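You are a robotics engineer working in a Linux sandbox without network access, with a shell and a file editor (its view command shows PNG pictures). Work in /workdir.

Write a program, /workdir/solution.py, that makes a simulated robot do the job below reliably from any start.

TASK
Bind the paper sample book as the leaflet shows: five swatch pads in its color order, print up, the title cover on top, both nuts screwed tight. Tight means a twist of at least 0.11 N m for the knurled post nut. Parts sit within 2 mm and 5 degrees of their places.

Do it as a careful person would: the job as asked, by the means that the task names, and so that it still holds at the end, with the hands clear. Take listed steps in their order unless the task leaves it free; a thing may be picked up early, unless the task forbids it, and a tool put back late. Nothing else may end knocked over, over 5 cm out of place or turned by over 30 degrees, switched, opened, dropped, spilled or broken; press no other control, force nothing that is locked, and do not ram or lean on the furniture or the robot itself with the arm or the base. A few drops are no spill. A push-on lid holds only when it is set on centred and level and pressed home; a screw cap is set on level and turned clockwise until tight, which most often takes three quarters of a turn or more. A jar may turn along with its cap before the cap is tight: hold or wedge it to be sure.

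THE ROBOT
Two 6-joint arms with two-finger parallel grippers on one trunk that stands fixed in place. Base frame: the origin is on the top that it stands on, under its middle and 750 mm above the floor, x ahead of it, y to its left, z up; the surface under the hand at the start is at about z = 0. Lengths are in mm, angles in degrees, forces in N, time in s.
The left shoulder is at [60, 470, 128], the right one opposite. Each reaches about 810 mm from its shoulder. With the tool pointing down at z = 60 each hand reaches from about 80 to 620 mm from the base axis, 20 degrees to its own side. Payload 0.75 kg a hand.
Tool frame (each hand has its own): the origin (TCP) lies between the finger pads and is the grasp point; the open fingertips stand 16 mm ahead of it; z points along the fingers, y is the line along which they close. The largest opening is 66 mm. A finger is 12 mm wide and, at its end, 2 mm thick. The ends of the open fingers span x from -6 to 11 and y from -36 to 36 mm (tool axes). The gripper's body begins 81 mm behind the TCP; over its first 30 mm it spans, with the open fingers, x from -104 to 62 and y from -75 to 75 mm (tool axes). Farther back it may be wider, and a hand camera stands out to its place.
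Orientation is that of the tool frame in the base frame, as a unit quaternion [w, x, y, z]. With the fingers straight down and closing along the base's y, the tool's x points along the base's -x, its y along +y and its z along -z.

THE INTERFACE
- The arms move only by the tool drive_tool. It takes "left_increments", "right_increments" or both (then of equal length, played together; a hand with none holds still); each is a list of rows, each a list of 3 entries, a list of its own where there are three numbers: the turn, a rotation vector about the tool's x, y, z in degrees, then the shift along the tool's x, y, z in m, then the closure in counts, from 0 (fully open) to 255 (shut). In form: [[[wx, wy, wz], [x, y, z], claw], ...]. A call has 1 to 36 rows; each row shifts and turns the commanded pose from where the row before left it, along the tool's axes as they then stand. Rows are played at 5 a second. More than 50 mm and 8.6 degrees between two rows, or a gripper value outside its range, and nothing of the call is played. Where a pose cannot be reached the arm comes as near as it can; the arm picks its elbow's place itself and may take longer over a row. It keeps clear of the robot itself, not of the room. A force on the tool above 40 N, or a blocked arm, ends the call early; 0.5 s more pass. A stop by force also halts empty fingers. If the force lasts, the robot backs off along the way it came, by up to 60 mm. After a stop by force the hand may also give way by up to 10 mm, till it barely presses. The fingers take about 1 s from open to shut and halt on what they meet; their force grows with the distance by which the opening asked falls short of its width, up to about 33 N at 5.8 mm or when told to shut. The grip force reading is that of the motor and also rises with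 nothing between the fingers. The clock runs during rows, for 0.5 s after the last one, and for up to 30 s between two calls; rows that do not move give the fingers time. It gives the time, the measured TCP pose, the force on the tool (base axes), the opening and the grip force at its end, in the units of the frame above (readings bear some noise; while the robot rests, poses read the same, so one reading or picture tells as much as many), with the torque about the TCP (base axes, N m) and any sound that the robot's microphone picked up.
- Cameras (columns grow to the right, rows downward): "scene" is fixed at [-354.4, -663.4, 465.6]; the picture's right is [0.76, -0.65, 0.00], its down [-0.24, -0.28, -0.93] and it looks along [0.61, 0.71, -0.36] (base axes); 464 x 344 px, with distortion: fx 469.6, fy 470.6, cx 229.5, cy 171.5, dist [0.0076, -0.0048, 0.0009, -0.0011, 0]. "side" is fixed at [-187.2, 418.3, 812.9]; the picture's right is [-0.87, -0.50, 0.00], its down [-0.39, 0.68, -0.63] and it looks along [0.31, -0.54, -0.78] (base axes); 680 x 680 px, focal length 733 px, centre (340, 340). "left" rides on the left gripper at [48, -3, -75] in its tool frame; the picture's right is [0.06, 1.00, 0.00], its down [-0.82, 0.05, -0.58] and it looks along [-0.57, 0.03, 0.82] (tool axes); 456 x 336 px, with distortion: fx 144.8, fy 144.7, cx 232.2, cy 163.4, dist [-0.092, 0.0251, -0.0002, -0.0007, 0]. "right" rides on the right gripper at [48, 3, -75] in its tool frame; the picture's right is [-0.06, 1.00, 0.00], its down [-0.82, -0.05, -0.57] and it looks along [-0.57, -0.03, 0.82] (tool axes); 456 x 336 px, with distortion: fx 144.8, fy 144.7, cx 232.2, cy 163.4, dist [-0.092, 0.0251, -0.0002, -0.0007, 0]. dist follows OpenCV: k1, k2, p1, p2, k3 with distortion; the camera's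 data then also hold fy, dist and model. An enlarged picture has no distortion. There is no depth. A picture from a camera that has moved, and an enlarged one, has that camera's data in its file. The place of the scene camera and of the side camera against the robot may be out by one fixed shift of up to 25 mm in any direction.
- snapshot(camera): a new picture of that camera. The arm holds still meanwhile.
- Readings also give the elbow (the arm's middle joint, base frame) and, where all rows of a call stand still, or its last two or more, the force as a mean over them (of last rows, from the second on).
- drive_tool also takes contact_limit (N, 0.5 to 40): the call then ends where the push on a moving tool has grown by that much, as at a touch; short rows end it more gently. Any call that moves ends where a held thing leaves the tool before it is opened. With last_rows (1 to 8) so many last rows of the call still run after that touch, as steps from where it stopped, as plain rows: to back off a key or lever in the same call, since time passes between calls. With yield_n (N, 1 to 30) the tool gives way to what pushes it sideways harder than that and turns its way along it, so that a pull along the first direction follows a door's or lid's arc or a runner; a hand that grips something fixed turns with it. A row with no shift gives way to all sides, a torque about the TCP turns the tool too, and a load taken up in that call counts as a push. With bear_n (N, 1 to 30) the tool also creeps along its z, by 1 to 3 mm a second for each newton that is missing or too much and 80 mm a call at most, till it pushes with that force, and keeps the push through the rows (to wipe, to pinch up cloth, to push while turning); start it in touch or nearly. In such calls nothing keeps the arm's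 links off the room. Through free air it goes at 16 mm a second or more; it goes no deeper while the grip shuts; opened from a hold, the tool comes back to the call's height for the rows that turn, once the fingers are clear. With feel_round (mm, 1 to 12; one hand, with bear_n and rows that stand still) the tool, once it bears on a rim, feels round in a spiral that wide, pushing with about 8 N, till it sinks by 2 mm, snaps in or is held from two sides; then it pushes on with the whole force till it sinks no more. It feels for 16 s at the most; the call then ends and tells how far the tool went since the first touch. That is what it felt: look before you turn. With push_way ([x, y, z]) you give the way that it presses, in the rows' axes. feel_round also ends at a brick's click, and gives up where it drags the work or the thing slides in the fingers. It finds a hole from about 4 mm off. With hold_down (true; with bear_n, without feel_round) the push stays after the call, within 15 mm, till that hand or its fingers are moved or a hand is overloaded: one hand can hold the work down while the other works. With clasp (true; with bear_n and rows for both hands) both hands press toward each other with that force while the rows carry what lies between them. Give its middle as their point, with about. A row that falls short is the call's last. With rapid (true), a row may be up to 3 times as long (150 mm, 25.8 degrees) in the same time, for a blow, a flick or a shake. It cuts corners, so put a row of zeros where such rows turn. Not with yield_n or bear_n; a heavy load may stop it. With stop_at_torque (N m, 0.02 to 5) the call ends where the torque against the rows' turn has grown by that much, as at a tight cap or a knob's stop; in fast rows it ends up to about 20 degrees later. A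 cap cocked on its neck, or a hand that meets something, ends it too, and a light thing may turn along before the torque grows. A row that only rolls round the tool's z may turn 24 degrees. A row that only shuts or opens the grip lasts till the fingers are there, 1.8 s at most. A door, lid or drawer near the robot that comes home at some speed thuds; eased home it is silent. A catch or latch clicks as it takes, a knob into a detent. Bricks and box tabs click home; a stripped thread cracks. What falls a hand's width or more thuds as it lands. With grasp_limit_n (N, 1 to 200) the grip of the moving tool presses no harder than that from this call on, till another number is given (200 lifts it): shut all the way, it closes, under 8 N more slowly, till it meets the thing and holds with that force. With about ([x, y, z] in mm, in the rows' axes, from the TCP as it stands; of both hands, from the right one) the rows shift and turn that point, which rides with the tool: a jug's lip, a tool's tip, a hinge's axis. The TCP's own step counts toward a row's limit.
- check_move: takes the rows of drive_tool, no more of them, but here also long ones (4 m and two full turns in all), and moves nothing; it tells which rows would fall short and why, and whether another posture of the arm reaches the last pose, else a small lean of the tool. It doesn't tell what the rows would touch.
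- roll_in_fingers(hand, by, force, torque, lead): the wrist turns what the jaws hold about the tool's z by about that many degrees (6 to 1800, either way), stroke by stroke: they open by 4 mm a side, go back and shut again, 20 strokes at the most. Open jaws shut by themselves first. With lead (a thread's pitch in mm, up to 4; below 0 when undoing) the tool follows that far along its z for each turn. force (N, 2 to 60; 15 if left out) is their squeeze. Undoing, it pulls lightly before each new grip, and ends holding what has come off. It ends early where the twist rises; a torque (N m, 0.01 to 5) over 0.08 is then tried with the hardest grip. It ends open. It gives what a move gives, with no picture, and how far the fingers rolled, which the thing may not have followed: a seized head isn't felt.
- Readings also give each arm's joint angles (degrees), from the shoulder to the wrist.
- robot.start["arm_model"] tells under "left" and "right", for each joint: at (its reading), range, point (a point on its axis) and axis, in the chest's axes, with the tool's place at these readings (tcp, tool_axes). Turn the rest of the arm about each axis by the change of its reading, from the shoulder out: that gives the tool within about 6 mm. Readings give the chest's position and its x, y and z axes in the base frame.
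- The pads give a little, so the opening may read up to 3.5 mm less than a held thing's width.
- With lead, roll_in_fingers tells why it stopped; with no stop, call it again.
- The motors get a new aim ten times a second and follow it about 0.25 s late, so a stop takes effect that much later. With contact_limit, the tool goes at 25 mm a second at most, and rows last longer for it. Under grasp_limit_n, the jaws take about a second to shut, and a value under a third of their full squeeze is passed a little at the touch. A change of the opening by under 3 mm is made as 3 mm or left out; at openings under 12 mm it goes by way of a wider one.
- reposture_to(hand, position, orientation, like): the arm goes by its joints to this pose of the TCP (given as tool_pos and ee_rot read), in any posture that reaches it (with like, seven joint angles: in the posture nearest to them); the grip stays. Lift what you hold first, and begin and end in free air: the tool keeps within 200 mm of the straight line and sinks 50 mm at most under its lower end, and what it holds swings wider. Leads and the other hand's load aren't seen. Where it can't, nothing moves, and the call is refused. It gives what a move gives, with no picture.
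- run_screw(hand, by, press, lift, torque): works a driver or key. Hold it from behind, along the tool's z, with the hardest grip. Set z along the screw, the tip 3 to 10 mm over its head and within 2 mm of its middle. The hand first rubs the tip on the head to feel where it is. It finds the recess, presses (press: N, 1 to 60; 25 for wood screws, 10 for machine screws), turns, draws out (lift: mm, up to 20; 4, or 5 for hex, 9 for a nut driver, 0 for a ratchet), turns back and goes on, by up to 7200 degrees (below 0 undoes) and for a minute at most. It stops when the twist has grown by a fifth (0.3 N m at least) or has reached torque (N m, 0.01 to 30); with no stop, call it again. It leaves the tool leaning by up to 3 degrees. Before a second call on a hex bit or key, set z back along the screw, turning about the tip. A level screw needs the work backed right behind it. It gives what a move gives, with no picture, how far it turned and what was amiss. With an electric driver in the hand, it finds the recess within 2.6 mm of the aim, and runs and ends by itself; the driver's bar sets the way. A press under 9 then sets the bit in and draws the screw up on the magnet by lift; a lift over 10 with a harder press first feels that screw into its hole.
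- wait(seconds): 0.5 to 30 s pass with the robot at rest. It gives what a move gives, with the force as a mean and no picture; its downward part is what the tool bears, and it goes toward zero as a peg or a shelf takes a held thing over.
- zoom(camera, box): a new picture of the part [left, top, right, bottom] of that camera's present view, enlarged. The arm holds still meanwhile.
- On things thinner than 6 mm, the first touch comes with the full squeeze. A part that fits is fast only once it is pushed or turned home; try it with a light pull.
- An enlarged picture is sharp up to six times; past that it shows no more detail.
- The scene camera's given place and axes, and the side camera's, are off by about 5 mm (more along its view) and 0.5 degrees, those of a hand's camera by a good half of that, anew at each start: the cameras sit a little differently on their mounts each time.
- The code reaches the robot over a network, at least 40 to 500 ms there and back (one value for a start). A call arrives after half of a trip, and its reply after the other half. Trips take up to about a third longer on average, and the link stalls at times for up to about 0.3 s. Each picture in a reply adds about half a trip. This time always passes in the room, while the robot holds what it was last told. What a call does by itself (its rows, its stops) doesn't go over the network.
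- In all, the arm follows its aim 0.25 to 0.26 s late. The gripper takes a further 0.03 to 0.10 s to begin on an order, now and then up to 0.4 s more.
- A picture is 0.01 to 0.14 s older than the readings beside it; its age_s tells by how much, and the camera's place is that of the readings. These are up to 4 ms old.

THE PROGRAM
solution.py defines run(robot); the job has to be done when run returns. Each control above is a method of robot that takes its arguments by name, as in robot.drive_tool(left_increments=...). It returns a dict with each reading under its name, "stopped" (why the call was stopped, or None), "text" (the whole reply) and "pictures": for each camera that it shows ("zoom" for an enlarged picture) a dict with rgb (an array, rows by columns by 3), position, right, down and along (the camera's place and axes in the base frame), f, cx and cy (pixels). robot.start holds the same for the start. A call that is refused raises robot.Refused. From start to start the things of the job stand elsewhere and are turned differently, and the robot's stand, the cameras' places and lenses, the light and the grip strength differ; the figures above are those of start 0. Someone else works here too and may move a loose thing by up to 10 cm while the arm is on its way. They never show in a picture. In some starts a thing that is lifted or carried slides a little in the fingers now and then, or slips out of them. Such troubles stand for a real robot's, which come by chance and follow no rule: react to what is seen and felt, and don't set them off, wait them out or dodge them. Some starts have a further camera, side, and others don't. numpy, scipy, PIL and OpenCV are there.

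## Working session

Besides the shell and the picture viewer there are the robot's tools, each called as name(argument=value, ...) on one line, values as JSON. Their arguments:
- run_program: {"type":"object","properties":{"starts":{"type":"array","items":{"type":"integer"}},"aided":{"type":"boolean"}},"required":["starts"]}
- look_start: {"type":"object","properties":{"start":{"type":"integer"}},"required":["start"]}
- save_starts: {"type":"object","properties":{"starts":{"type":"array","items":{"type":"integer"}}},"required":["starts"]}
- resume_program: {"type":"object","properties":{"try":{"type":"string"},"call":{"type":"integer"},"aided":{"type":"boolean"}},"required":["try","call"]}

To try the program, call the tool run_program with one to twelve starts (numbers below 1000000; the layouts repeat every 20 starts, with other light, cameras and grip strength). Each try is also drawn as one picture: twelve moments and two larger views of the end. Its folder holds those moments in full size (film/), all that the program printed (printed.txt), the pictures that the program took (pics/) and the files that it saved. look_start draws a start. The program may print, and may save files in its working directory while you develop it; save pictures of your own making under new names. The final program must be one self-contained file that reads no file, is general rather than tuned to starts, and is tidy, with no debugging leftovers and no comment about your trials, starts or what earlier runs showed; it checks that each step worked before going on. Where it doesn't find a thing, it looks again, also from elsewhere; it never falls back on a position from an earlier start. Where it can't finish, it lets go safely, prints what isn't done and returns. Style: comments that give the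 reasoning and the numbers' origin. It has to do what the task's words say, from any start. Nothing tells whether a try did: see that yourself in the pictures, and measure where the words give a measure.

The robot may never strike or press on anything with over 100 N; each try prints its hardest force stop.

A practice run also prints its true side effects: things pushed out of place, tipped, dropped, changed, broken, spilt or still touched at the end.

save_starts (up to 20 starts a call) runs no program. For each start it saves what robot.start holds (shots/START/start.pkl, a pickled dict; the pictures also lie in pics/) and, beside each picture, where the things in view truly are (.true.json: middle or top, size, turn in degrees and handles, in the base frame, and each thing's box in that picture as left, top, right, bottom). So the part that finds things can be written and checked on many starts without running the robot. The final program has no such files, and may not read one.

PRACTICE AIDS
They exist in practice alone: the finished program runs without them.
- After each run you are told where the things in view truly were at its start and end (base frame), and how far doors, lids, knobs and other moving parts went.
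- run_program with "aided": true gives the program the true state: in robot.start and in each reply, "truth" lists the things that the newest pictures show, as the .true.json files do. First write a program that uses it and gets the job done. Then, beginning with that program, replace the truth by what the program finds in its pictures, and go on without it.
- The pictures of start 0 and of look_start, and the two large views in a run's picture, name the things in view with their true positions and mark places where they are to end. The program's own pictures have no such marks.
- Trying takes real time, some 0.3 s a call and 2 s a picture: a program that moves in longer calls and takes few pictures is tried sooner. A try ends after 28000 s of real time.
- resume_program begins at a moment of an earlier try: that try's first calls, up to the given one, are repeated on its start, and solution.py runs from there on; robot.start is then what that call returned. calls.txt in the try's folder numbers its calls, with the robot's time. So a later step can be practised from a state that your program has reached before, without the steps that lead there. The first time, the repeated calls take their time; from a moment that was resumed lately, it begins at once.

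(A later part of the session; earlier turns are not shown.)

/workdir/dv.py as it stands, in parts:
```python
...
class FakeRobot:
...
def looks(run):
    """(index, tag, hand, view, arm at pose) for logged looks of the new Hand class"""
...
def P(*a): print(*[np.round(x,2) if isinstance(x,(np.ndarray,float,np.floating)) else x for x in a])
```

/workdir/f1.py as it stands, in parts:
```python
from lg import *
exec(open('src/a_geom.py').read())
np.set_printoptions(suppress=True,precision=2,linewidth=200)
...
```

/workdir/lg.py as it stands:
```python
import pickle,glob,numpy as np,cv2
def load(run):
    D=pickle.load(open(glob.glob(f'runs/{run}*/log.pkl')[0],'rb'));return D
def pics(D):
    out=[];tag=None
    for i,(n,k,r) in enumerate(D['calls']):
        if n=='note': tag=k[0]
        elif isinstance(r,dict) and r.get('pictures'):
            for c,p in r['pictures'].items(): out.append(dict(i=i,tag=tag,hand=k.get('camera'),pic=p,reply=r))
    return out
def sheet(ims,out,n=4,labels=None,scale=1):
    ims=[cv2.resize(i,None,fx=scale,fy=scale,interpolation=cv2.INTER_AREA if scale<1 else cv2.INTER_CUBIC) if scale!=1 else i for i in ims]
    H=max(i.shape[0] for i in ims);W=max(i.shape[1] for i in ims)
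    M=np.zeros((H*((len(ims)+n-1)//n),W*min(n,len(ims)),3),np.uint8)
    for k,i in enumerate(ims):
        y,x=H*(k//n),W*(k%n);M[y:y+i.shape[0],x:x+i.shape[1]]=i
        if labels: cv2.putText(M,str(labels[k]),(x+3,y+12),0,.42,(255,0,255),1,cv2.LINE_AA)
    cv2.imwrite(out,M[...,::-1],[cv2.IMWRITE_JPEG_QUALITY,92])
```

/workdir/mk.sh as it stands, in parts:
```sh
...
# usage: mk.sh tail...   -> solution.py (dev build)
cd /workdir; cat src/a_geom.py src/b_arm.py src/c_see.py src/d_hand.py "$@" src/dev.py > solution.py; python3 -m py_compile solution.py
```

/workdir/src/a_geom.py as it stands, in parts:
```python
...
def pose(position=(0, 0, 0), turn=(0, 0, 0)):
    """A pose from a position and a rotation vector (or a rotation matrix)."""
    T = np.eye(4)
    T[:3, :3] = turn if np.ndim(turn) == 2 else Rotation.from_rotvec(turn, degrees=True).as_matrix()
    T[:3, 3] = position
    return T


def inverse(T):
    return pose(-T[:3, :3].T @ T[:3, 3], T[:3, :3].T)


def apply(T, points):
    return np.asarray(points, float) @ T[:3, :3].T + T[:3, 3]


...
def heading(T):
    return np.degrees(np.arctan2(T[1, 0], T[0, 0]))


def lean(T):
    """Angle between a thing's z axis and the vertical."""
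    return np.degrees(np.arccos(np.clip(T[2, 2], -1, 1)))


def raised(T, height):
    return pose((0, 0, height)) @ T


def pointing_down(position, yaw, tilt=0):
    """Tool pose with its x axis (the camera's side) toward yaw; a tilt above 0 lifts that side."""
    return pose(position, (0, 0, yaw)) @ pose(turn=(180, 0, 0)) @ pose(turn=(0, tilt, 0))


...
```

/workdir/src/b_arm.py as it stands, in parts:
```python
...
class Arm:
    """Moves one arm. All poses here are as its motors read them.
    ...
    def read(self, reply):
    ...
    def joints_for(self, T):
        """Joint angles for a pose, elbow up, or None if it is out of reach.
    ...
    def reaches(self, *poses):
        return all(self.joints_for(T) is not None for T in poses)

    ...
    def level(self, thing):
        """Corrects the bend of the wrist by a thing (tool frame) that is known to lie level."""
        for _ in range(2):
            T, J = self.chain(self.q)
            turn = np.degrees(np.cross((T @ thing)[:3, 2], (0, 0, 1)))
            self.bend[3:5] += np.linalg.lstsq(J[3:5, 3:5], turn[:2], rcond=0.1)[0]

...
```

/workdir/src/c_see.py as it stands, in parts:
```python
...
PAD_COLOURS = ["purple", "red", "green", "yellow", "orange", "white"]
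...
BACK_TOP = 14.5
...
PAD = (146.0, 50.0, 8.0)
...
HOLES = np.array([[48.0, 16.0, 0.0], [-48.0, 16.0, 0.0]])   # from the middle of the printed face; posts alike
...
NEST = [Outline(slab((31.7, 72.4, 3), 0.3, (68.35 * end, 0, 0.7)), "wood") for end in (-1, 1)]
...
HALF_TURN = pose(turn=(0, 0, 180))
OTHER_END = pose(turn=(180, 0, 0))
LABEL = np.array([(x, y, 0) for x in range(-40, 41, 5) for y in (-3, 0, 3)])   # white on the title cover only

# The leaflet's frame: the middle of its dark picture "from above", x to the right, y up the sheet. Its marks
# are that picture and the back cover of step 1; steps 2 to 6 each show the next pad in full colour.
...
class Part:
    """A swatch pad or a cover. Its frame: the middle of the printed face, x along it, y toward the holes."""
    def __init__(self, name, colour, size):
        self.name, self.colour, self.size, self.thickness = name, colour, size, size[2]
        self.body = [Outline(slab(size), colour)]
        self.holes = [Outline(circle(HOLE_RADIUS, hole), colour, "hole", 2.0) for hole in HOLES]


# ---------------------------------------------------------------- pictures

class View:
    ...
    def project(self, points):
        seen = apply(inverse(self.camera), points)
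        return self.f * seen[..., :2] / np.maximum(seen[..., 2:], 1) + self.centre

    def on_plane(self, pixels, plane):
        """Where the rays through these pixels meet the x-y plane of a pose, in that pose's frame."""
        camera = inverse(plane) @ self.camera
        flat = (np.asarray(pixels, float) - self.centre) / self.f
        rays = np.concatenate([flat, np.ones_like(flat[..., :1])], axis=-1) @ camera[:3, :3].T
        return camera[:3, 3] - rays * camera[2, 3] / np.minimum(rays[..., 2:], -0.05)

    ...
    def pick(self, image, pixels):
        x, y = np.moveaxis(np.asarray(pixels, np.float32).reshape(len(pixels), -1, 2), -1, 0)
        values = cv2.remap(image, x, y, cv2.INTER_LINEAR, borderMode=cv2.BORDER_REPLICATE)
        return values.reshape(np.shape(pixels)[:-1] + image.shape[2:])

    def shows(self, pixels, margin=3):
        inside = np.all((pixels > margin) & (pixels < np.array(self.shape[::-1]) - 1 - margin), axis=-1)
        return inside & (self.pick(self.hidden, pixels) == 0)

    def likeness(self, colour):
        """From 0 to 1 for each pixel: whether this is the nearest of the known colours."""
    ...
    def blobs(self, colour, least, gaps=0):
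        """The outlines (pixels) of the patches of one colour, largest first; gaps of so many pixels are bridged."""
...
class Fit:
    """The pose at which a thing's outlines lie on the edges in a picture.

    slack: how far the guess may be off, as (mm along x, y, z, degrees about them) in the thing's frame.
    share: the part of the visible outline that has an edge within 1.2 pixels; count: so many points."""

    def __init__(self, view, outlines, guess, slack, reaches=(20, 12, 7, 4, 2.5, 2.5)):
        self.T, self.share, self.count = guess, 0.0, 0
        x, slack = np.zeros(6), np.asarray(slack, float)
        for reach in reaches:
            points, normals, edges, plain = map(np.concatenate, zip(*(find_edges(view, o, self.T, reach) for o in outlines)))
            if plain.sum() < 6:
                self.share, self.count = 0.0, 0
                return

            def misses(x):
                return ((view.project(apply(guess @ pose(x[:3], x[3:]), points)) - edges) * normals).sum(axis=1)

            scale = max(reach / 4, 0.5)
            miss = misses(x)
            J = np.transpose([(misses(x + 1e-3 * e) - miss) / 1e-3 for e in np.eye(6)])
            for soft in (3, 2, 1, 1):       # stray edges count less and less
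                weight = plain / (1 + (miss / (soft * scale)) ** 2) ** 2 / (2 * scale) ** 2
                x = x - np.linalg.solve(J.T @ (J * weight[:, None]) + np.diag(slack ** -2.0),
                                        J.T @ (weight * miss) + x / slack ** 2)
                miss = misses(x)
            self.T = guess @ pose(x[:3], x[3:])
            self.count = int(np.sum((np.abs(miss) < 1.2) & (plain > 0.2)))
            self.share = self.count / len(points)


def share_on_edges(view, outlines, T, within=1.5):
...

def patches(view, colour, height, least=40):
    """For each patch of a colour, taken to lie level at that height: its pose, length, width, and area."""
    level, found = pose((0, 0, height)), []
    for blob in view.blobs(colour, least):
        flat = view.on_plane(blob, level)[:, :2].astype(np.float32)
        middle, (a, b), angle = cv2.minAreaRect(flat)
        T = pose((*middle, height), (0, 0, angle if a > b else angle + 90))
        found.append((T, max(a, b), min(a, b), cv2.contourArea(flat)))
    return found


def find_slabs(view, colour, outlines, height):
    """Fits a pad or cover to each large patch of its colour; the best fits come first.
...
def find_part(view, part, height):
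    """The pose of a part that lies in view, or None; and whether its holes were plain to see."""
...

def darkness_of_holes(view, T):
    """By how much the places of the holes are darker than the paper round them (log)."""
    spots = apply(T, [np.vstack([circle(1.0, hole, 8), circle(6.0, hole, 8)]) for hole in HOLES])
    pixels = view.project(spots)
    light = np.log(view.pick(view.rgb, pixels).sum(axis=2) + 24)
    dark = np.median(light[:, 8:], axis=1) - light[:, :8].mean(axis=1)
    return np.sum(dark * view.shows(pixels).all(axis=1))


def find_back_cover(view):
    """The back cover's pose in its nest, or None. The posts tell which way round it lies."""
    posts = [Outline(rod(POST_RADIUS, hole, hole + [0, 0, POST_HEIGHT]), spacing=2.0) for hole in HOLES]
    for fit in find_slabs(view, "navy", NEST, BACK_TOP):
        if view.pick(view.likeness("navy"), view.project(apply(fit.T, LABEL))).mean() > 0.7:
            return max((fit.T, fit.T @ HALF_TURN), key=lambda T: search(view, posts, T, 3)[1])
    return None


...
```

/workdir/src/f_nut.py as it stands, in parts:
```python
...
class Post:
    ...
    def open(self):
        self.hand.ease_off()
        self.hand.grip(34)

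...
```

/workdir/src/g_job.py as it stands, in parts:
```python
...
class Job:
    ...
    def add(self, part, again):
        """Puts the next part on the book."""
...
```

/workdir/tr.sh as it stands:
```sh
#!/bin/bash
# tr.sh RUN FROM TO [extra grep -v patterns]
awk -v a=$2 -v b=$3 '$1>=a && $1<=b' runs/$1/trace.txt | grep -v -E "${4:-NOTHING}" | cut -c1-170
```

```bash
cd /workdir && cat t20.py; ./tr.sh 025_start213 40 320 "hover|tip|through" | cut -c1-130; python3 t20.py 025_start213 purple,green,back 40 330 | cut -c1-200
```

```text
from lg import *
import sys
# truth of chosen things over time, printed when it changes
run,names,a,b=sys.argv[1],sys.argv[2].split(','),int(sys.argv[3]),int(sys.argv[4])
D=load(run);last={}
for i,(n,k,r) in enumerate(D['calls']):
    if n=='zoom' and a<=i<=b:
        for t in r.get('truth',[]):
            key=t['name']
            if any(key.startswith(x) for x in names):
                v=np.array(t['centre']+[t['yaw'],t['tilt']*2])
                if 'nut' in key: v[3]=0
                if not any(np.abs(v-u).max()<2.5 for u in last.get(key,[])[-(2 if 'nut' in key else 1):]):
                    print(i,D['calls'][i-1][1][0],key[:8],t['centre'],t['yaw'],t['tilt']); last.setdefault(key,[]).append(v)
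  44   part [-0.46  0.16  0.15 -0.    0.    0.16] True
  50   still 1.0 [ 0.58  1.15  0.76 -0.14  0.22 -0.01]
  52   grip 49.0 21.4
  53 TROUBLE the left arm was stopped: stopped in row 6 (left hand): the held thing left the tool; the commanded pose is now the m
  60   seat 0.0 [-0. -0.  0.  0. -0.  0.] [0. 0. 0.]
  60 TROUBLE the purple pad is not on the posts
  64   sighted [367.61 177.9   28.  ] -88.53
  76   top 0.73
  80   book [-0.19  0.24  0.47  0.    0.    0.2 ] [-0.27  3.23]
  86   part [-0.64  5.63  0.15  0.   -0.    1.1 ] True
  93   still 1.0 [ 0.27  1.48  0.77 -0.17  0.2   0.07]
  95   grip 49.0 22.6
 100     held 1.0 [ 1.11  0.22  1.21  0.26  0.12 -0.02] 49.0
 108     held 1.0 [ 0.02 -0.03 -0.06 -0.31 -0.48 -0.01] 49.0
 129     held 1.0 [-0.04  0.01  0.03 -0.02  0.22 -0.01] 49.0
 129   sunk [6.33 5.  ] [-1.83 -0.38 -5.46 -0.74  0.79  0.17]
 130     step 45.19 [ 0.09 -0.21 39.29 -0.11  0.01  0.34] [  5.9 -14.6  -0.4]
 131     step 39.29 [-0.01  1.29 28.69  0.38  0.02  0.33] [ 1.1 -1.5  1.5]
 132     step 28.69 [ 0.29  1.59 18.09  0.46  0.1   0.49] [-3.9 13.  -1.6]
 133     step 18.09 [0.09 0.79 6.39 0.3  0.1  0.48] [-0.9  4.   0.2]
 134     step 6.39 [-0.11  1.29 -0.41  0.29  0.28 -0.02] [-2.   3.1  3.5]
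 139   seat 0.87 [-0.91 -1.68  6.06 -0.79 -0.94  1.27] [-2.83 -1.18 -0.42]
 144   grip 49.0 22.6
 147     held 0.9 [ 0.77 -0.64 -0.15  0.7   2.15 -0.42] 49.0
 148     step 1.3 [ 0.23 -0.82  0.8  -0.4   0.12 -0.02] [-4.6  9.6  7.4]
 151     held 0.91 [ 0.2  -0.08  0.   -0.82  0.33 -0.18] 49.0
 156   seat 0.93 [ 1.47 -0.98  3.78  1.5  -0.82  1.39] [-1.41 -0.55 -0.09]
 156   top 0.74
 160   book [0.84 0.41 0.53 0.   0.   0.16] [-0.22  3.31]
 160 green pad 196.2
 160   sighted [202.25 162.26  28.  ] -87.3
 166   part [-6.62  8.03 -0.61 -0.    0.   -0.53] True
 174   still 1.0 [ 0.21  1.09  0.66  0.03  0.01 -0.02]
 176   grip 49.0 22.0
 181     held 0.99 [ 1.09  0.08  2.73 -0.91 -0.46 -0.02] 49.0
 187 TROUBLE the left arm was stopped: stopped in row 1 (left hand): the held thing left the tool; the commanded pose is now the m
 191     touch 12 14.0 [ 2.6 -6.  -1.6]
 192     touch 9 8.7 [ 0.8 -0.8  2.9]
 193     touch 6 5.7 [-0.1 -1.7  3.8]
 194     touch 3 3.0 [ 0.  -0.4  3.2]
 195     touch 0 1.1 [-0.4 -1.1  3.9]
 196     touch -3 -1.7 [-0.2 -1.5  3.3]
 197     touch -6 -4.5 [ 0.9 -0.5  3.1]
 198     touch -9 -8.1 [-0.5 -1.5  3.6]
 199     touch -12 -10.9 [ 0.1 -1.9  2.6]
 207   seat 0.85 [-0.82 -0.77 31.31 -0.82 -0.2  31.26] [ 0.04 -1.99 -0.34]
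 211   seat 0.78 [-1.05 -0.85 32.15 -1.05 -0.49 31.89] [ 0.06 -6.16 -0.21]
 219   grip 49.3 22.4
 222     held 0.99 [-0.44 -1.21 -2.23 -9.48  0.28  0.09] 49.3
 223     step 32.54 [ 1.52 -0.66 32.34 -0.7  -0.19  0.  ] [-6.8 16.1  6.2]
 226     held 0.98 [ 0.22  0.01 -0.86 -2.62  0.16 -0.19] 49.0
 227     step 33.22 [ 1.56 -0.84 31.22 -0.15 -0.01  0.07] [-7.7 19.9  6.1]
 230     held 0.91 [ 0.19 -0.03 -1.74 -4.21 -0.23 -0.18] 48.1
 231     step 32.98 [ 0.85 -0.94 27.38 -0.43  0.15 -0.1 ] [-1.4  4.4  6.8]
 232     step 27.38 [ 0.35 -1.24 26.68 -0.8   0.57  0.27] [ 0.4  0.8 13. ]
 235     held 0.93 [ 0.6  -0.01 -4.04 -9.16  0.08  0.19] 45.2
 236     step 30.44 [-1.03 -2.2  27.14 -0.33  0.44  0.08] [-4.2  9.3  8.2]
 237 TROUBLE the left arm was stopped: stopped in row 11 (left hand): the held thing left the tool; the commanded pose is now the 
 244   sighted [264.75 -54.92  33.26] -88.33
 249   part [ 3.02  2.08 -2.7   0.36 -6.17 -0.25] True
 255   still 1.0 [-0.6   1.9   0.74 -0.17 -0.4   0.04]
 257   grip 49.0 22.8
 262     held 0.99 [ 0.64  0.21 -0.51  0.06 -0.16  0.01] 49.0
 269     held 0.95 [-0.02 -0.04  0.   -0.32 -0.03 -0.  ] 49.0
 284     held 0.93 [ 0.04  0.   -0.09 -0.04 -0.48  0.01] 49.0
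 284   sunk [4.04 3.63] [-1.95 -0.31 -3.7  -0.5   0.25 -0.01]
 285     step 38.99 [ 0.38  1.1  28.29  0.64  0.26  0.32] [ 1.9 -3.4  2.4]
 286     step 28.29 [-0.82  2.   16.79  0.48  0.26  0.22] [ 2.  -7.  -2.7]
 287     step 16.79 [-1.22  3.3   4.69  0.8   0.26  0.3 ] [-3.8  8.9 -0.4]
 288     step 4.69 [-0.62  1.4   3.59 -0.16 -0.08  0.38] [-6.2 15.7  8.1]
 291     held 1.0 [ 0.01  0.02 -0.14  0.16  0.14 -0.01] 49.0
 292     step 3.72 [ 1.23 -0.61  3.92 -0.42 -0.02  0.96] [-5.6 13.8  7.2]
 295     held 1.0 [-0.01 -0.   -0.02  0.03  0.31 -0.01] 49.0
 296     step 3.92 [ 0.53 -0.06  3.82 -0.6  -0.14  0.48] [-2.1  3.3 12.6]
 299     held 1.0 [-0.03 -0.    0.01 -0.09  0.51  0.  ] 49.0
 300     step 3.78 [ 0.62 -0.06  3.98 -0.57 -0.2   0.3 ] [-0.9 -0.9 15.5]
 303     held 1.0 [-0.02 -0.02 -0.02 -0.06  0.32  0.01] 49.0
 308   seat 1.0 [2.49 6.75 4.77 2.49 6.88 4.79] [ 0.04 -0.82 -0.08]
 308 TROUBLE the green pad is not on the posts
 309 GIVING UP no success in 2 attempts
43 part purple s [372.0, 190.0, 24.0] -87.0 0
43 part green sw [202.0, 181.0, 24.0] -87.0 0
43 part back cov [275.0, -40.0, 38.0] -87.0 0
99 held purple s [275.0, -39.0, 88.0] -87.0 1
107 held purple s [275.0, -42.0, 74.0] -86.0 1
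128 held purple s [275.0, -39.0, 63.0] -86.0 1
138 stack purple s [275.0, -40.0, 19.0] -87.0 0
180 held green sw [275.0, -37.0, 83.0] -87.0 1
206 stack green sw [275.0, -41.0, 59.0] -87.0 17
225 held green sw [276.0, -43.0, 60.0] -86.0 3
234 held green sw [276.0, -42.0, 58.0] -87.0 9
243 search purple s [296.0, -40.0, 22.0] -87.0 7
243 search green sw [275.0, -41.0, 27.0] -87.0 7
243 search back cov [294.0, -40.0, 41.0] -87.0 7
261 held purple s [292.0, -40.0, 21.0] -88.0 6
261 held green sw [276.0, -40.0, 94.0] -87.0 0
261 held back cov [290.0, -40.0, 41.0] -88.0 6
268 held green sw [276.0, -43.0, 73.0] -87.0 1
283 held purple s [292.0, -40.0, 22.0] -88.0 4
283 held green sw [275.0, -40.0, 66.0] -87.0 1
283 held back cov [291.0, -40.0, 42.0] -88.0 4
290 held purple s [292.0, -41.0, 21.0] -87.0 6
290 held green sw [275.0, -41.0, 30.0] -86.0 0
290 held back cov [290.0, -41.0, 41.0] -87.0 6
294 held purple s [292.0, -41.0, 22.0] -87.0 3
294 held back cov [292.0, -41.0, 42.0] -87.0 3
298 held purple s [292.0, -41.0, 21.0] -87.0 6
298 held back cov [290.0, -41.0, 41.0] -87.0 6
307 stack purple s [300.0, -43.0, 23.0] -88.0 0
307 stack green sw [283.0, -44.0, 31.0] -87.0 0
307 stack back cov [300.0, -42.0, 42.0] -88.0 0
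```

```bash
cd /workdir && cat > u6.py <<'E'
from dv import *
ims=[];lab=[]
for run,i in (('215',151),('300',338),('301',61),('301',150),('304',138),('307',200),('307',244),('310',257)):
    L=looks('025_start'+run);o=L[i-1];ims.append(o['pic']['rgb']);lab.append(run+' %d'%i)
sheet(ims,'v/t1.jpg',4,lab)
E
python3 u6.py
```

```text
(no output)
```

View /workdir/v/t1.jpg

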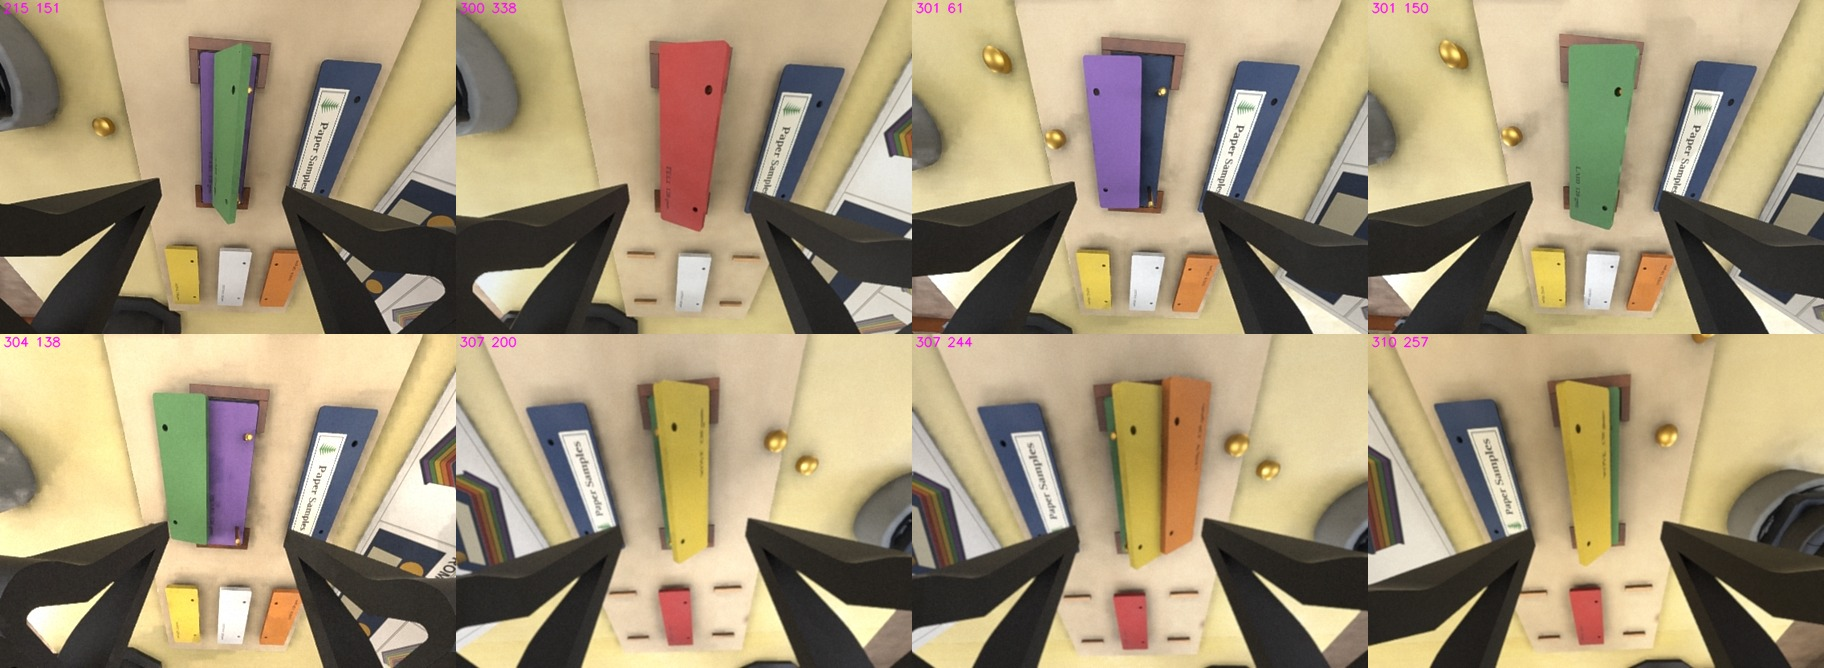

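```bash
cd /workdir && cat > u7.py <<'E'
from dv import *
ims=[];lab=[]
for run in('300','310'):
  L=looks('025_start'+run);done=set()
  for i,o in L.items():
    if o['tag']=='part':
        for c in PAD_COLOURS[:5]:
            if c in done: continue
            T,ok=find_part(o['v'],Part(c,c,PAD),28)
            if ok and np.linalg.norm((T-o['at'])[:2,3])<15:
                done.add(c)
                g=np.stack(np.meshgrid(np.arange(-75,75,.34),np.arange(27,-27,-.34),[0]),-1)[:,:,0]
                ims.append(o['v'].pick(o['pic']['rgb'],o['v'].project(apply(T,g))));lab.append(run+' '+o['hand'])
sheet(ims,'v/t1.jpg',3,lab)
D=load('025_start213')
for i in(52,186,236): r=D['calls'][i][2];print(r['stopped'],r['left_gripper_width'],D['calls'][i+1][2]['left_gripper_width'],r['text'][-200:])
E
python3 u7.py
```

```text
stopped in row 6 (left hand): the held thing left the tool; the commanded pose is now the measured one 0.0 20.0 est position: [-0.1, -0.1, 128.0]
chest axes: [[1.0, 0.0, 0.0], [0.0, 1.0, 0.0], [0.0, 0.0, 1.0]]
stopped in row 6 (left hand): the held thing left the tool; the commanded pose is now the measured one
stopped in row 1 (left hand): the held thing left the tool; the commanded pose is now the measured one 29.0 0.0 est position: [-0.1, -0.1, 128.0]
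chest axes: [[1.0, 0.0, 0.0], [0.0, 1.0, 0.0], [0.0, 0.0, 1.0]]
stopped in row 1 (left hand): the held thing left the tool; the commanded pose is now the measured one
stopped in row 11 (left hand): the held thing left the tool; the commanded pose is now the measured one 8.4 28.4 st position: [-0.1, -0.1, 128.0]
chest axes: [[1.0, 0.0, 0.0], [0.0, 1.0, 0.0], [0.0, 0.0, 1.0]]
stopped in row 11 (left hand): the held thing left the tool; the commanded pose is now the measured one
```

View /workdir/v/t1.jpg

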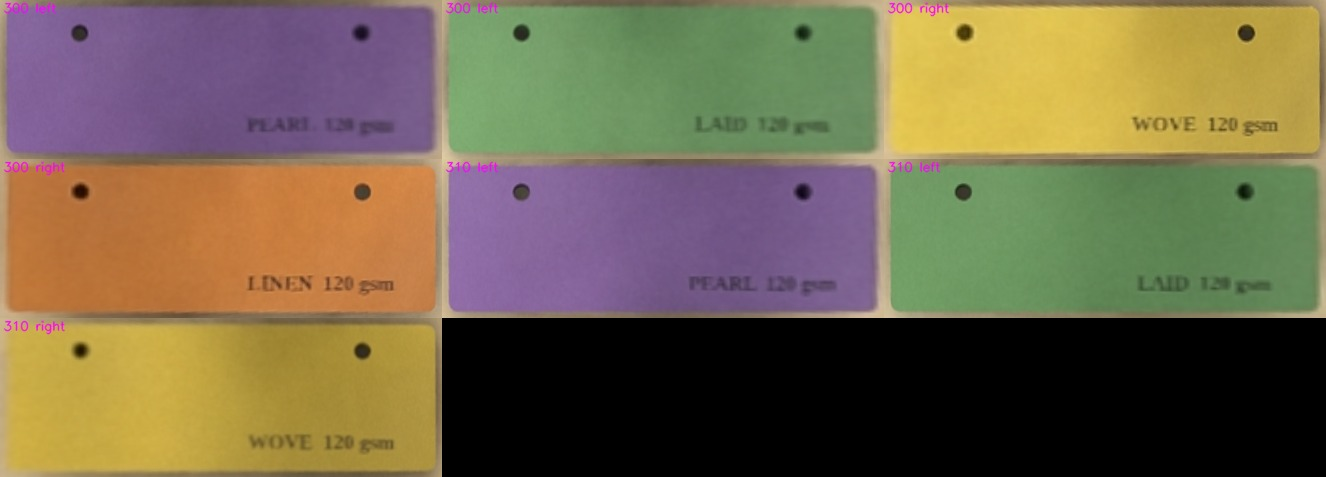

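```bash
cd /workdir && cat > ed.py <<'E'
def sub(f,a,b,n=1):
    f='/workdir/src/'+f;s=open(f).read();assert s.count(a)>=1,(f,a);open(f,'w').write(s.replace(a,b) if n==0 else s.replace(a,b,n))
def cut(f,a,b,new):
    """replace from the start of a up to (not including) b"""
    f='/workdir/src/'+f;s=open(f).read();i=s.index(a);j=s.index(b,i+1) if b else len(s);open(f,'w').write(s[:i]+new+s[j:])
E
python3 - <<'E'
from ed import *
cut('c_see.py','def patches(','def darkness_of_holes','''def find_slabs(view, colour, outlines, plane, rolls=(0,)):
    """Fits a pad or cover to each large patch of its colour that lies near a plane; the best fits come first.

    A patch may be cut off by a finger or the picture's border, so each of its ends is tried as the true one.
    One that seems too long is nearer than the plane."""
    fits, camera = [], apply(inverse(plane), view.camera[:3, 3])
    for blob in view.blobs(colour, 40)[:3]:
        flat = view.on_plane(blob, plane)[:, :2].astype(np.float32)
        middle, (a, b), angle = cv2.minAreaRect(flat)
        scale, spare = min(PAD[0] / max(a, b, 1), 1), (PAD[0] - max(a, b)) / 2
        if 0.15 < cv2.contourArea(flat) / (PAD[0] * PAD[1]) < 3:
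            patch = plane @ pose(camera + scale * ((*middle, 0) - camera), (0, 0, angle if a > b else angle + 90))
            for shift in (0, spare, -spare) if spare > 8 else (0,):
                for roll in rolls:
                    fit = Fit(view, outlines, patch @ pose((shift, 0, 0), (roll, 0, 0)), [15, 15, 15, 8, 6, 10])
                    if fit.share > 0.45 and fit.count > 25 and -30 < (inverse(plane) @ fit.T)[2, 3] < 60:
                        fits.append(fit)
    return sorted(fits, key=lambda fit: -fit.quality)


def find_part(view, part, plane, rolls=(0,)):
    """The pose of a part's face that is in view (printed or not), or None; and whether its holes were plain."""
    for fit in find_slabs(view, part.colour, part.body, plane, rolls):
        if fit.share > 0.65:
            face = fit.T if apply(inverse(fit.T), view.camera[:3, 3])[2] > -part.thickness / 2 else fit.T @ part.back
            sides = [(darkness_of_holes(view, T), i, T) for i, T in enumerate((face, face @ HALF_TURN))]
            (less, _, _), (more, _, T) = sorted(sides)
            return T, more - less > 0.15
    return None, False


def shows_label(view, T):
    return view.pick(view.likeness("navy"), view.project(apply(T, LABEL))).mean() < 0.6


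def shows_print(view, part, T):
    """Whether a face is the printed one. A pad's line of text is darker than the paper on both sides of it."""
    if part.colour == "navy":
        return shows_label(view, T)
    pixels = view.project(apply(T, TEXT + np.array([-5, -1, 0, 1, 5])[:, None, None] * [0, 1, 0]))
    light = np.log(view.pick(view.rgb, pixels).sum(axis=2) + 24)
    dark = (np.minimum(light[0], light[4]) - light[1:4].mean(axis=0))[view.shows(pixels).all(axis=0)]
    P('    print', dark.mean(), len(dark))  #DEV
    return len(dark) < 10 or dark.mean() > 0.04


''')
sub('c_see.py','''    for fit in find_slabs(view, "navy", NEST, BACK_TOP):
        if view.pick(view.likeness("navy"), view.project(apply(fit.T, LABEL))).mean() > 0.7:
''','''    for fit in find_slabs(view, "navy", NEST, level(BACK_TOP)):
        if not shows_label(view, fit.T):
''')
sub('c_see.py','''   # white on the title cover only
''','''   # white on the title cover only
TEXT = np.array([(x, -15.5, 0) for x in range(12, 54)])                          # the line on a pad
''')
sub('c_see.py','''for hole in HOLES]


# ---------------------------------------------------------------- pictures''','''for hole in HOLES]
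        self.back = pose((0, 0, -self.thickness), (0, 180, 0))      # from one face to the other


# ---------------------------------------------------------------- pictures''')
sub('c_see.py','''    share: the part of the visible outline that has an edge within 1.2 pixels; count: so many points."""
''','''    share: the part of the visible outline that has an edge within 1.2 pixels; count: so many points;
    quality: ranks fits by both, and by how closely the points lie on the edges."""
''')
sub('c_see.py','''            self.share = self.count / len(points)
''','''            self.share = self.count / len(points)
            self.quality = self.share * np.sum(np.exp(-0.5 * (miss / 0.8) ** 2) * (plain > 0.2))
''')
sub('a_geom.py','''def raised(T, height):
    return pose((0, 0, height)) @ T
''','''def level(height):
    return pose((0, 0, height))


def raised(T, height):
    return level(height) @ T
''')
E
cat > u8.py <<'E'
from dv import *
import re,time,sys
ROLLS=(0,25,-25,50,-50,75,-75)
for run in sys.argv[1:]:
  D=load(run);L=looks(run)
  for i,o in L.items():
    for t in D['calls'][i][2].get('truth',[]):
        c=t['name'].split()[0]
        if c in PAD_COLOURS and t['tilt']>3 and o['tag'] in('fallen','search','stack','part'):
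            part=Part(c,c,PAD);t0=time.time();P0=P;import dv
            fits=find_slabs(o['v'],c,part.body,level(28),ROLLS)
            T,ok=find_part(o['v'],part,level(28),ROLLS);dt=(time.time()-t0)/2
            s='%s %d %s %s tilt %d '%(run[-3:],i,o['tag'][:4],c[:3],t['tilt'])
            if T is None: print(s,None);continue
            other=[f for f in fits if abs(f.T[:3,2]@T[:3,2])<.98]
            print(s,'->%.0f'%lean(T),np.round(apply(T,(0,0,-4))-t['centre']),'yaw%.0f'%heading(T),int(ok),'sh%.2f q%.0f'%(fits[0].share,fits[0].quality),'2nd q%.0f l%.0f'%(other[0].quality,lean(other[0].T)) if other else '','%.1fs'%dt,end='');shows_print(o['v'],part,T)
E
python3 u8.py 025_start215 025_start300 025_start301 025_start304 025_start307 025_start310 2>&1 | grep -v -i warn | cut -c1-130
```

```text
  ret = ret.dtype.type(ret / rcount)
215 150 fall gre tilt 66  ->65 [ 1. -3.  3.] yaw-87 1 sh0.97 q91 2nd q54 l66 0.1s    print 0.08 42
215 154 fall gre tilt 66  ->65 [ 2. -3.  3.] yaw-87 1 sh0.99 q94 2nd q57 l22 0.1s    print 0.11 42
215 158 fall gre tilt 66  ->65 [ 1. -1.  3.] yaw-87 1 sh0.98 q97 2nd q62 l97 0.1s    print -0.06 42
215 162 stac gre tilt 66  ->65 [ 2. -3.  3.] yaw-87 1 sh0.98 q116 2nd q64 l69 0.1s    print 0.07 42
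215 166 sear gre tilt 66  None
215 170 sear gre tilt 66  None
215 174 sear gre tilt 66  ->59 [-21.  -1.  18.] yaw-86 0 sh0.86 q45 2nd q24 l62 0.1s    print 0.08 42
215 179 sear gre tilt 66  ->68 [ 3. 14. 23.] yaw-87 0 sh0.86 q33 2nd q18 l68 0.1s    print 0.02 42
215 183 sear gre tilt 66  ->64 [ 6. -8. -6.] yaw-87 0 sh0.97 q56 2nd q38 l67 0.1s    print 0.04 42
215 188 sear gre tilt 66  ->60 [-22.   0.  10.] yaw-87 1 sh0.98 q82 2nd q44 l78 0.1s    print 0.1 42
215 192 sear gre tilt 66  ->60 [-26.   9.  19.] yaw-87 1 sh0.96 q84  0.1s    print 0.11 42
215 197 sear gre tilt 66  ->64 [  3.  -6. -10.] yaw-87 1 sh0.98 q49 2nd q32 l69 0.2s    print 0.03 15
300 267 fall ora tilt 12  ->14 [ 2. -4. -0.] yaw-85 1 sh1.00 q108 2nd q85 l27 0.1s    print 0.16 42
300 271 fall ora tilt 12  ->11 [ 2. -2.  1.] yaw95 0 sh1.00 q100 2nd q67 l10 0.1s    print -0.01 6
300 275 fall ora tilt 12  ->12 [ 2. -6. -0.] yaw-85 1 sh0.95 q94 2nd q50 l24 0.1s    print 0.14 42
300 279 stac ora tilt 12  ->13 [ 2. -4.  0.] yaw-85 1 sh1.00 q131 2nd q75 l21 0.1s    print 0.16 42
300 283 stac ora tilt 12  ->12 [ 2. -5. -0.] yaw-85 0 sh0.99 q168 2nd q94 l21 0.1s    print 0.15 42
300 337 fall red tilt 28  ->27 [2. 3. 2.] yaw-88 1 sh0.90 q95 2nd q61 l8 0.1s    print 0.09 42
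300 341 fall red tilt 28  ->23 [1. 2. 4.] yaw-88 1 sh0.91 q83 2nd q64 l6 0.1s    print 0.08 42
300 345 fall red tilt 28  ->27 [2. 4. 2.] yaw-88 1 sh0.98 q104 2nd q62 l29 0.1s    print 0.1 11
300 349 stac red tilt 28  ->27 [3. 4. 2.] yaw-88 1 sh0.89 q117 2nd q70 l26 0.1s    print 0.09 42
300 353 stac red tilt 28  ->29 [2. 4. 3.] yaw-88 1 sh1.00 q152 2nd q116 l1 0.1s    print 0.09 42
300 365 sear red tilt 30  None
300 369 sear red tilt 30  ->33 [ -5. -28.  22.] yaw-84 1 sh0.90 q30  0.0s    print -0.0 42
300 374 part red tilt 30  ->30 [2. 1. 3.] yaw-88 1 sh0.92 q120 2nd q63 l3 0.1s    print 0.11 42
300 378 part red tilt 30  ->30 [3. 4. 3.] yaw-88 1 sh0.97 q138 2nd q81 l3 0.1s    print 0.09 42
300 382 part red tilt 30  ->29 [3. 4. 3.] yaw-88 1 sh0.97 q130 2nd q88 l12 0.1s    print 0.09 42
300 386 part red tilt 30  ->29 [3. 4. 3.] yaw-88 1 sh0.97 q137 2nd q80 l10 0.1s    print 0.1 42
300 390 part red tilt 30  ->29 [2. 4. 3.] yaw-88 1 sh0.97 q130 2nd q86 l12 0.1s    print 0.09 42
300 394 part red tilt 30  ->29 [2. 4. 3.] yaw-88 1 sh0.97 q135 2nd q82 l10 0.1s    print 0.11 42
301 60 fall pur tilt 178  ->13 [1. 1. 8.] yaw94 1 sh0.97 q89 2nd q88 l2 0.1s    print -0.0 42
301 64 fall pur tilt 178  ->3 [0. 0. 6.] yaw93 1 sh0.97 q88 2nd q85 l14 0.1s    print -0.01 42
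301 68 fall pur tilt 178  ->10 [2. 3. 8.] yaw94 1 sh0.98 q86 2nd q64 l24 0.1s    print -0.0 42
301 72 stac pur tilt 178  ->2 [1. 1. 5.] yaw94 1 sh0.98 q108 2nd q93 l15 0.1s    print -0.01 42
301 76 sear pur tilt 178  ->3 [-7.  2.  9.] yaw94 1 sh1.00 q33 2nd q21 l20 0.0s    print -0.01 42
301 81 part pur tilt 178  ->2 [-1. -2.  3.] yaw94 1 sh0.99 q136 2nd q98 l16 0.1s    print -0.01 42
301 122 stac pur tilt 180  ->3 [1. 2. 3.] yaw-89 1 sh0.92 q103 2nd q66 l30 0.1s    print -0.01 42
301 132 part pur tilt 180  None
301 149 fall pur tilt 180  None
301 149 fall gre tilt 24  ->25 [-0.  2.  3.] yaw-89 1 sh0.95 q101 2nd q53 l25 0.1s    print 0.13 42
301 153 fall pur tilt 180  None
301 153 fall gre tilt 24  ->24 [-0.  1.  3.] yaw-88 1 sh1.00 q108 2nd q57 l11 0.1s    print 0.14 42
301 157 fall pur tilt 180  None
301 157 fall gre tilt 24  ->24 [0. 4. 2.] yaw-89 1 sh0.97 q103 2nd q60 l27 0.1s    print 0.1 9
301 161 stac pur tilt 180  None
301 161 stac gre tilt 24  ->22 [-0.  2.  2.] yaw-89 1 sh0.93 q115 2nd q56 l25 0.1s    print 0.12 42
301 165 stac pur tilt 180  None
301 165 stac gre tilt 24  ->23 [-0.  2.  2.] yaw-88 1 sh0.98 q141 2nd q126 l38 0.1s    print 0.12 42
301 179 sear pur tilt 180  ->1 [-9. 16. 13.] yaw-88 1 sh0.86 q25 2nd q20 l20 0.0s    print -0.04 42
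301 179 sear gre tilt 90  None
301 183 sear pur tilt 180  None
301 183 sear gre tilt 90  None
301 187 sear pur tilt 180  ->54 [-30.   3.  16.] yaw94 0 sh0.75 q27 2nd q26 l72 0.0s    print -0.06 42
301 187 sear gre tilt 90  ->90 [-21.  -7.  23.] yaw92 0 sh0.76 q28  0.0s    print -0.01 42
301 192 sear pur tilt 180  ->69 [-17.  -1.   1.] yaw91 0 sh0.77 q31 2nd q27 l55 0.0s    print -0.05 42
301 192 sear gre tilt 90  ->92 [-9.  8. 18.] yaw-88 0 sh0.91 q44 2nd q27 l65 0.1s    print 0.0 42
301 196 sear pur tilt 180  ->3 [-7. -2. 12.] yaw92 1 sh0.88 q61 2nd q42 l69 0.1s    print -0.41 42
301 196 sear gre tilt 90  ->88 [ -3. -11. -14.] yaw-89 0 sh0.99 q67 2nd q50 l69 0.1s    print 0.01 42
301 201 sear pur tilt 180  ->60 [-29.   8.  20.] yaw-86 0 sh0.87 q43 2nd q37 l68 0.1s    print -0.03 42
301 201 sear gre tilt 90  ->84 [-12.  20. -19.] yaw93 0 sh0.90 q41 2nd q24 l63 0.2s    print nan 0
301 205 sear pur tilt 180  ->62 [-34.   3.  38.] yaw-85 0 sh0.92 q61 2nd q56 l69 0.1s    print -0.02 42
301 205 sear gre tilt 90  ->86 [-21.   7.  15.] yaw94 0 sh0.91 q55 2nd q40 l65 0.1s    print -0.03 27
301 210 sear pur tilt 180  ->4 [-11.   5.  13.] yaw92 1 sh0.77 q47 2nd q38 l66 0.1s    print -0.35 42
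301 210 sear gre tilt 90  ->90 [-11.   8.  13.] yaw-88 0 sh0.94 q68 2nd q47 l76 0.1s    print -0.01 42
304 137 fall gre tilt 166  ->22 [0. 2. 1.] yaw90 1 sh0.96 q77 2nd q65 l8 0.1s    print -0.01 42
304 141 fall gre tilt 166  ->8 [ 2.  0. -0.] yaw91 1 sh0.97 q90 2nd q88 l20 0.1s    print -0.0 42
304 145 fall gre tilt 166  ->16 [ -9.   7. -17.] yaw91 1 sh1.00 q84 2nd q73 l29 0.2s    print -0.01 42
304 149 stac gre tilt 166  ->22 [0. 2. 1.] yaw90 1 sh0.98 q92 2nd q57 l26 0.1s    print -0.01 42
304 153 sear gre tilt 166  ->26 [-10.  11.   8.] yaw90 1 sh0.88 q24 2nd q17 l1 0.0s    print -0.0 42
304 158 part gre tilt 166  ->15 [ 1. -3.  0.] yaw91 1 sh0.99 q131 2nd q79 l19 0.1s    print -0.01 42
307 199 fall yel tilt 45  ->45 [ 4. -5. -1.] yaw-84 1 sh0.98 q101 2nd q63 l36 0.1s    print 0.12 42
307 203 fall yel tilt 45  ->44 [ 4. -3. -1.] yaw-84 1 sh0.97 q99 2nd q63 l60 0.1s    print 0.13 42
307 207 fall yel tilt 45  ->45 [ 4. -8. -1.] yaw-84 1 sh0.99 q98 2nd q61 l75 0.1s    print 0.09 42
307 211 stac yel tilt 45  ->44 [ 4. -6. -2.] yaw-84 1 sh0.99 q125 2nd q80 l37 0.1s    print 0.13 42
307 215 stac yel tilt 45  ->45 [ 4. -6. -1.] yaw-84 1 sh0.97 q140 2nd q93 l33 0.1s    print 0.14 42
307 225 part yel tilt 45  None
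307 243 fall yel tilt 43  ->56 [ 8. -6. -2.] yaw-84 1 sh0.91 q82 2nd q67 l48 0.1s    print -0.17 42
307 243 fall ora tilt 41  ->40 [ 5. -8. -1.] yaw-84 1 sh0.88 q77 2nd q51 l60 0.1s    print 0.1 42
307 247 fall yel tilt 43  ->34 [ 26. -10. -48.] yaw97 0 sh0.87 q67 2nd q60 l65 0.1s    print -0.01 30
307 247 fall ora tilt 41  ->40 [ 5. -6. -1.] yaw-84 1 sh0.91 q87 2nd q50 l1 0.1s    print 0.11 42
307 251 fall yel tilt 43  ->50 [ 7. -8. -1.] yaw-83 1 sh0.92 q83 2nd q53 l88 0.1s    print -0.09 42
307 251 fall ora tilt 41  ->93 [ 14. -42.   5.] yaw-84 0 sh0.82 q67 2nd q66 l41 0.2s    print -0.1 35
307 255 stac yel tilt 43  ->45 [  9. -12. -26.] yaw96 0 sh0.86 q89 2nd q73 l60 0.1s    print -0.01 42
307 255 stac ora tilt 41  ->41 [ 5. -8. -2.] yaw-84 1 sh0.90 q91 2nd q62 l61 0.1s    print 0.11 42
307 259 sear yel tilt 43  None
307 259 sear ora tilt 41  ->40 [ -6. -13.   3.] yaw-84 1 sh0.92 q31  0.0s    print 0.05 42
307 263 sear yel tilt 43  None
307 263 sear ora tilt 41  None
307 267 sear yel tilt 43  None
307 267 sear ora tilt 41  ->39 [4. 2. 6.] yaw-85 1 sh0.98 q42 2nd q25 l54 0.0s    print 0.07 42
307 273 part yel tilt 43  ->65 [ 8. -5. -4.] yaw-84 1 sh0.70 q59 2nd q49 l26 0.1s    print -0.17 42
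307 273 part ora tilt 41  ->40 [ 4. -7. -2.] yaw-84 1 sh0.92 q103 2nd q64 l2 0.1s    print 0.12 42
307 279 part yel tilt 43  ->69 [ 5. -5.  4.] yaw-83 1 sh0.76 q73 2nd q52 l28 0.1s    print -0.16 42
307 279 part ora tilt 40  ->40 [ 4. -5. -2.] yaw-83 1 sh0.89 q107 2nd q63 l7 0.1s    print 0.09 42
307 285 part yel tilt 43  ->69 [ 7. -0. -1.] yaw-83 1 sh0.70 q61 2nd q41 l13 0.1s    print -0.14 42
307 285 part ora tilt 40  ->39 [ 4. -3. -2.] yaw-84 1 sh0.81 q93 2nd q58 l3 0.1s    print 0.09 42
310 256 fall yel tilt 52  ->52 [ 1. -6.  1.] yaw-86 1 sh1.00 q104 2nd q69 l41 0.1s    print 0.13 42
310 260 fall yel tilt 52  ->52 [ 1. -5.  2.] yaw-86 1 sh1.00 q103 2nd q74 l38 0.1s    print 0.14 42
310 264 fall yel tilt 52  ->52 [ 1. -7.  0.] yaw-86 1 sh0.99 q106 2nd q60 l85 0.1s    print 0.07 42
310 268 stac yel tilt 52  ->52 [ 1. -6.  1.] yaw-85 1 sh1.00 q130 2nd q80 l39 0.1s    print 0.14 42
310 272 sear yel tilt 52  None
310 276 sear yel tilt 52  None
310 280 sear yel tilt 52  ->56 [11. 11. 17.] yaw-81 0 sh0.86 q33 2nd q19 l61 0.0s    print 0.06 42
310 285 sear yel tilt 52  ->51 [-1. -4. -1.] yaw-86 1 sh1.00 q66 2nd q35 l50 0.1s    print 0.1 42
310 290 part yel tilt 52  ->52 [ 1. -4.  2.] yaw-86 1 sh1.00 q153 2nd q80 l7 0.1s    print 0.11 42
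310 296 part yel tilt 52  ->53 [ 2. -7.  2.] yaw-85 1 sh0.92 q135 2nd q80 l39 0.1s    print 0.14 42
310 300 part yel tilt 52  ->53 [ 2. -8.  3.] yaw-85 1 sh1.00 q162 2nd q75 l69 0.1s    print 0.14 42
310 306 part yel tilt 52  ->53 [-0. -2.  3.] yaw-86 1 sh0.92 q144 2nd q77 l35 0.1s    print 0.1 42
310 310 part yel tilt 52  ->52 [ 1. -4.  1.] yaw-86 1 sh1.00 q159 2nd q81 l5 0.1s    print 0.12 42
310 316 part yel tilt 52  ->53 [ 1. -9.  2.] yaw-85 1 sh1.00 q163 2nd q97 l35 0.1s    print 0.13 42
```

```bash
cd /workdir && grep -h " seat " runs/023*/trace.txt runs/021*/trace.txt | awk '{print $3}' | sort -n | uniq -c | awk '{printf "%s:%s ",$2,$1}'; echo; grep -h " top " runs/023*/trace.txt | awk '{print $3}' | sort -n | uniq -c | awk '{printf "%s:%s ",$2,$1}'; echo; cat > u9.py <<'E'
from dv import *
st=pickle.load(open('shots/0/start.pkl','rb'));A={h:Arm(FakeRobot(st),h) for h in('right','left')}
print(A['right'].limits.T)
for bx,by in((225,-40),(275,-40),(275,10)):
  for h,a in A.items():
    for flip in(0,180):
      s=''
      for roll in range(-60,61,10):   # >0: tool leans toward the robot
        T=pose((bx,by,60),(0,-roll,0))@pointing_down((0,0,0),90*a.side+3+flip)
        s+='%4s'%(roll if a.reaches(T,T@pose((0,0,-52)),raised(T,90)) else '.')
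      print(bx,by,h[0],'%3d'%flip,s)
for x in(200,250):
 for z in(150,190):
  for al in(45,90):
    a=A['right'];o=[]
    for t in(0,180):
        T=pose((x,0,z),(al,0,0))@pointing_down((0,0,8),t);o+=[a.joints_for(T),a.joints_for(T@pose((0,0,-70))) is not None]
    print(x,z,al,*[np.round(v) if isinstance(v,np.ndarray) else v for v in o])
E
python3 u9.py
```

```text
0.0:2 0.29:1 0.38:1 0.82:1 0.85:1 0.87:2 0.88:3 0.89:4 0.9:1 0.91:7 0.92:1 0.93:2 0.94:4 0.95:7 0.96:10 0.97:11 0.98:9 0.99:10 1.0:18 
the:7 0.03:1 0.04:1 0.05:4 0.07:1 0.67:1 0.69:1 0.7:3 0.72:2 0.73:6 0.74:4 0.75:7 0.76:1 0.82:2 0.83:2 0.85:1 0.86:2 0.87:2 0.88:6 0.9:5 0.91:11 0.92:1 0.93:1 0.94:1 0.95:8 0.96:9 0.97:16 0.98:12 0.99:13 1.0:23 
[[-175. -104.    2. -175. -105. -175.]
 [ 175.   70.  178.  175.  126.  175.]]
225 -40 r   0  -60 -50 -40 -30 -20 -10   0  10  20  30  40  50  60
225 -40 r 180  -60 -50 -40 -30 -20 -10   0  10   .   .   .  50  60
225 -40 l   0    .   .   .   . -20 -10   0  10  20  30  40  50  60
225 -40 l 180    .   .   .   . -20 -10   0   .   .   .   .  50  60
275 -40 r   0    .   . -40 -30 -20 -10   0  10  20  30  40  50  60
275 -40 r 180    .   . -40 -30 -20 -10   0  10  20   .   .  50  60
275 -40 l   0    .   .   .   .   .   .   0  10  20  30  40  50  60
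275 -40 l 180    .   .   .   .   .   .   0  10   .   .   .   .  60
275 10 r   0    .   .   .   . -20 -10   0  10  20  30  40  50  60
275 10 r 180    .   .   .   . -20 -10   0  10  20   .   .   .  60
275 10 l   0    .   .   . -30 -20 -10   0  10  20  30  40  50  60
275 10 l 180    .   .   . -30 -20 -10   0  10   .   .   .  50  60
200 150 45 [  67.    4.  111.   37.   28. -141.] True [ 67.   4. 111.  37.  28.  39.] True
200 150 90 [ 62.  15. 132. 148.  61. 107.] True [ 62.  15. 132. 148.  61. -73.] True
200 190 45 [  67.    1.  106.   30.   34. -133.] True [ 67.   1. 106.  30.  34.  47.] True
200 190 90 [ 62.   8. 131. 145.  55. 112.] True [ 62.   8. 131. 145.  55. -68.] True
250 150 45 [  60.    8.  106.   42.   33. -149.] True [ 60.   8. 106.  42.  33.  31.] True
250 150 90 [ 54.  18. 126. 138.  62. 113.] True [ 54.  18. 126. 138.  62. -67.] True
250 190 45 [  60.    5.  101.   35.   38. -141.] True [ 60.   5. 101.  35.  38.  38.] True
250 190 90 [ 54.  12. 125. 135.  56. 119.] True [ 54.  12. 125. 135.  56. -61.] True
```

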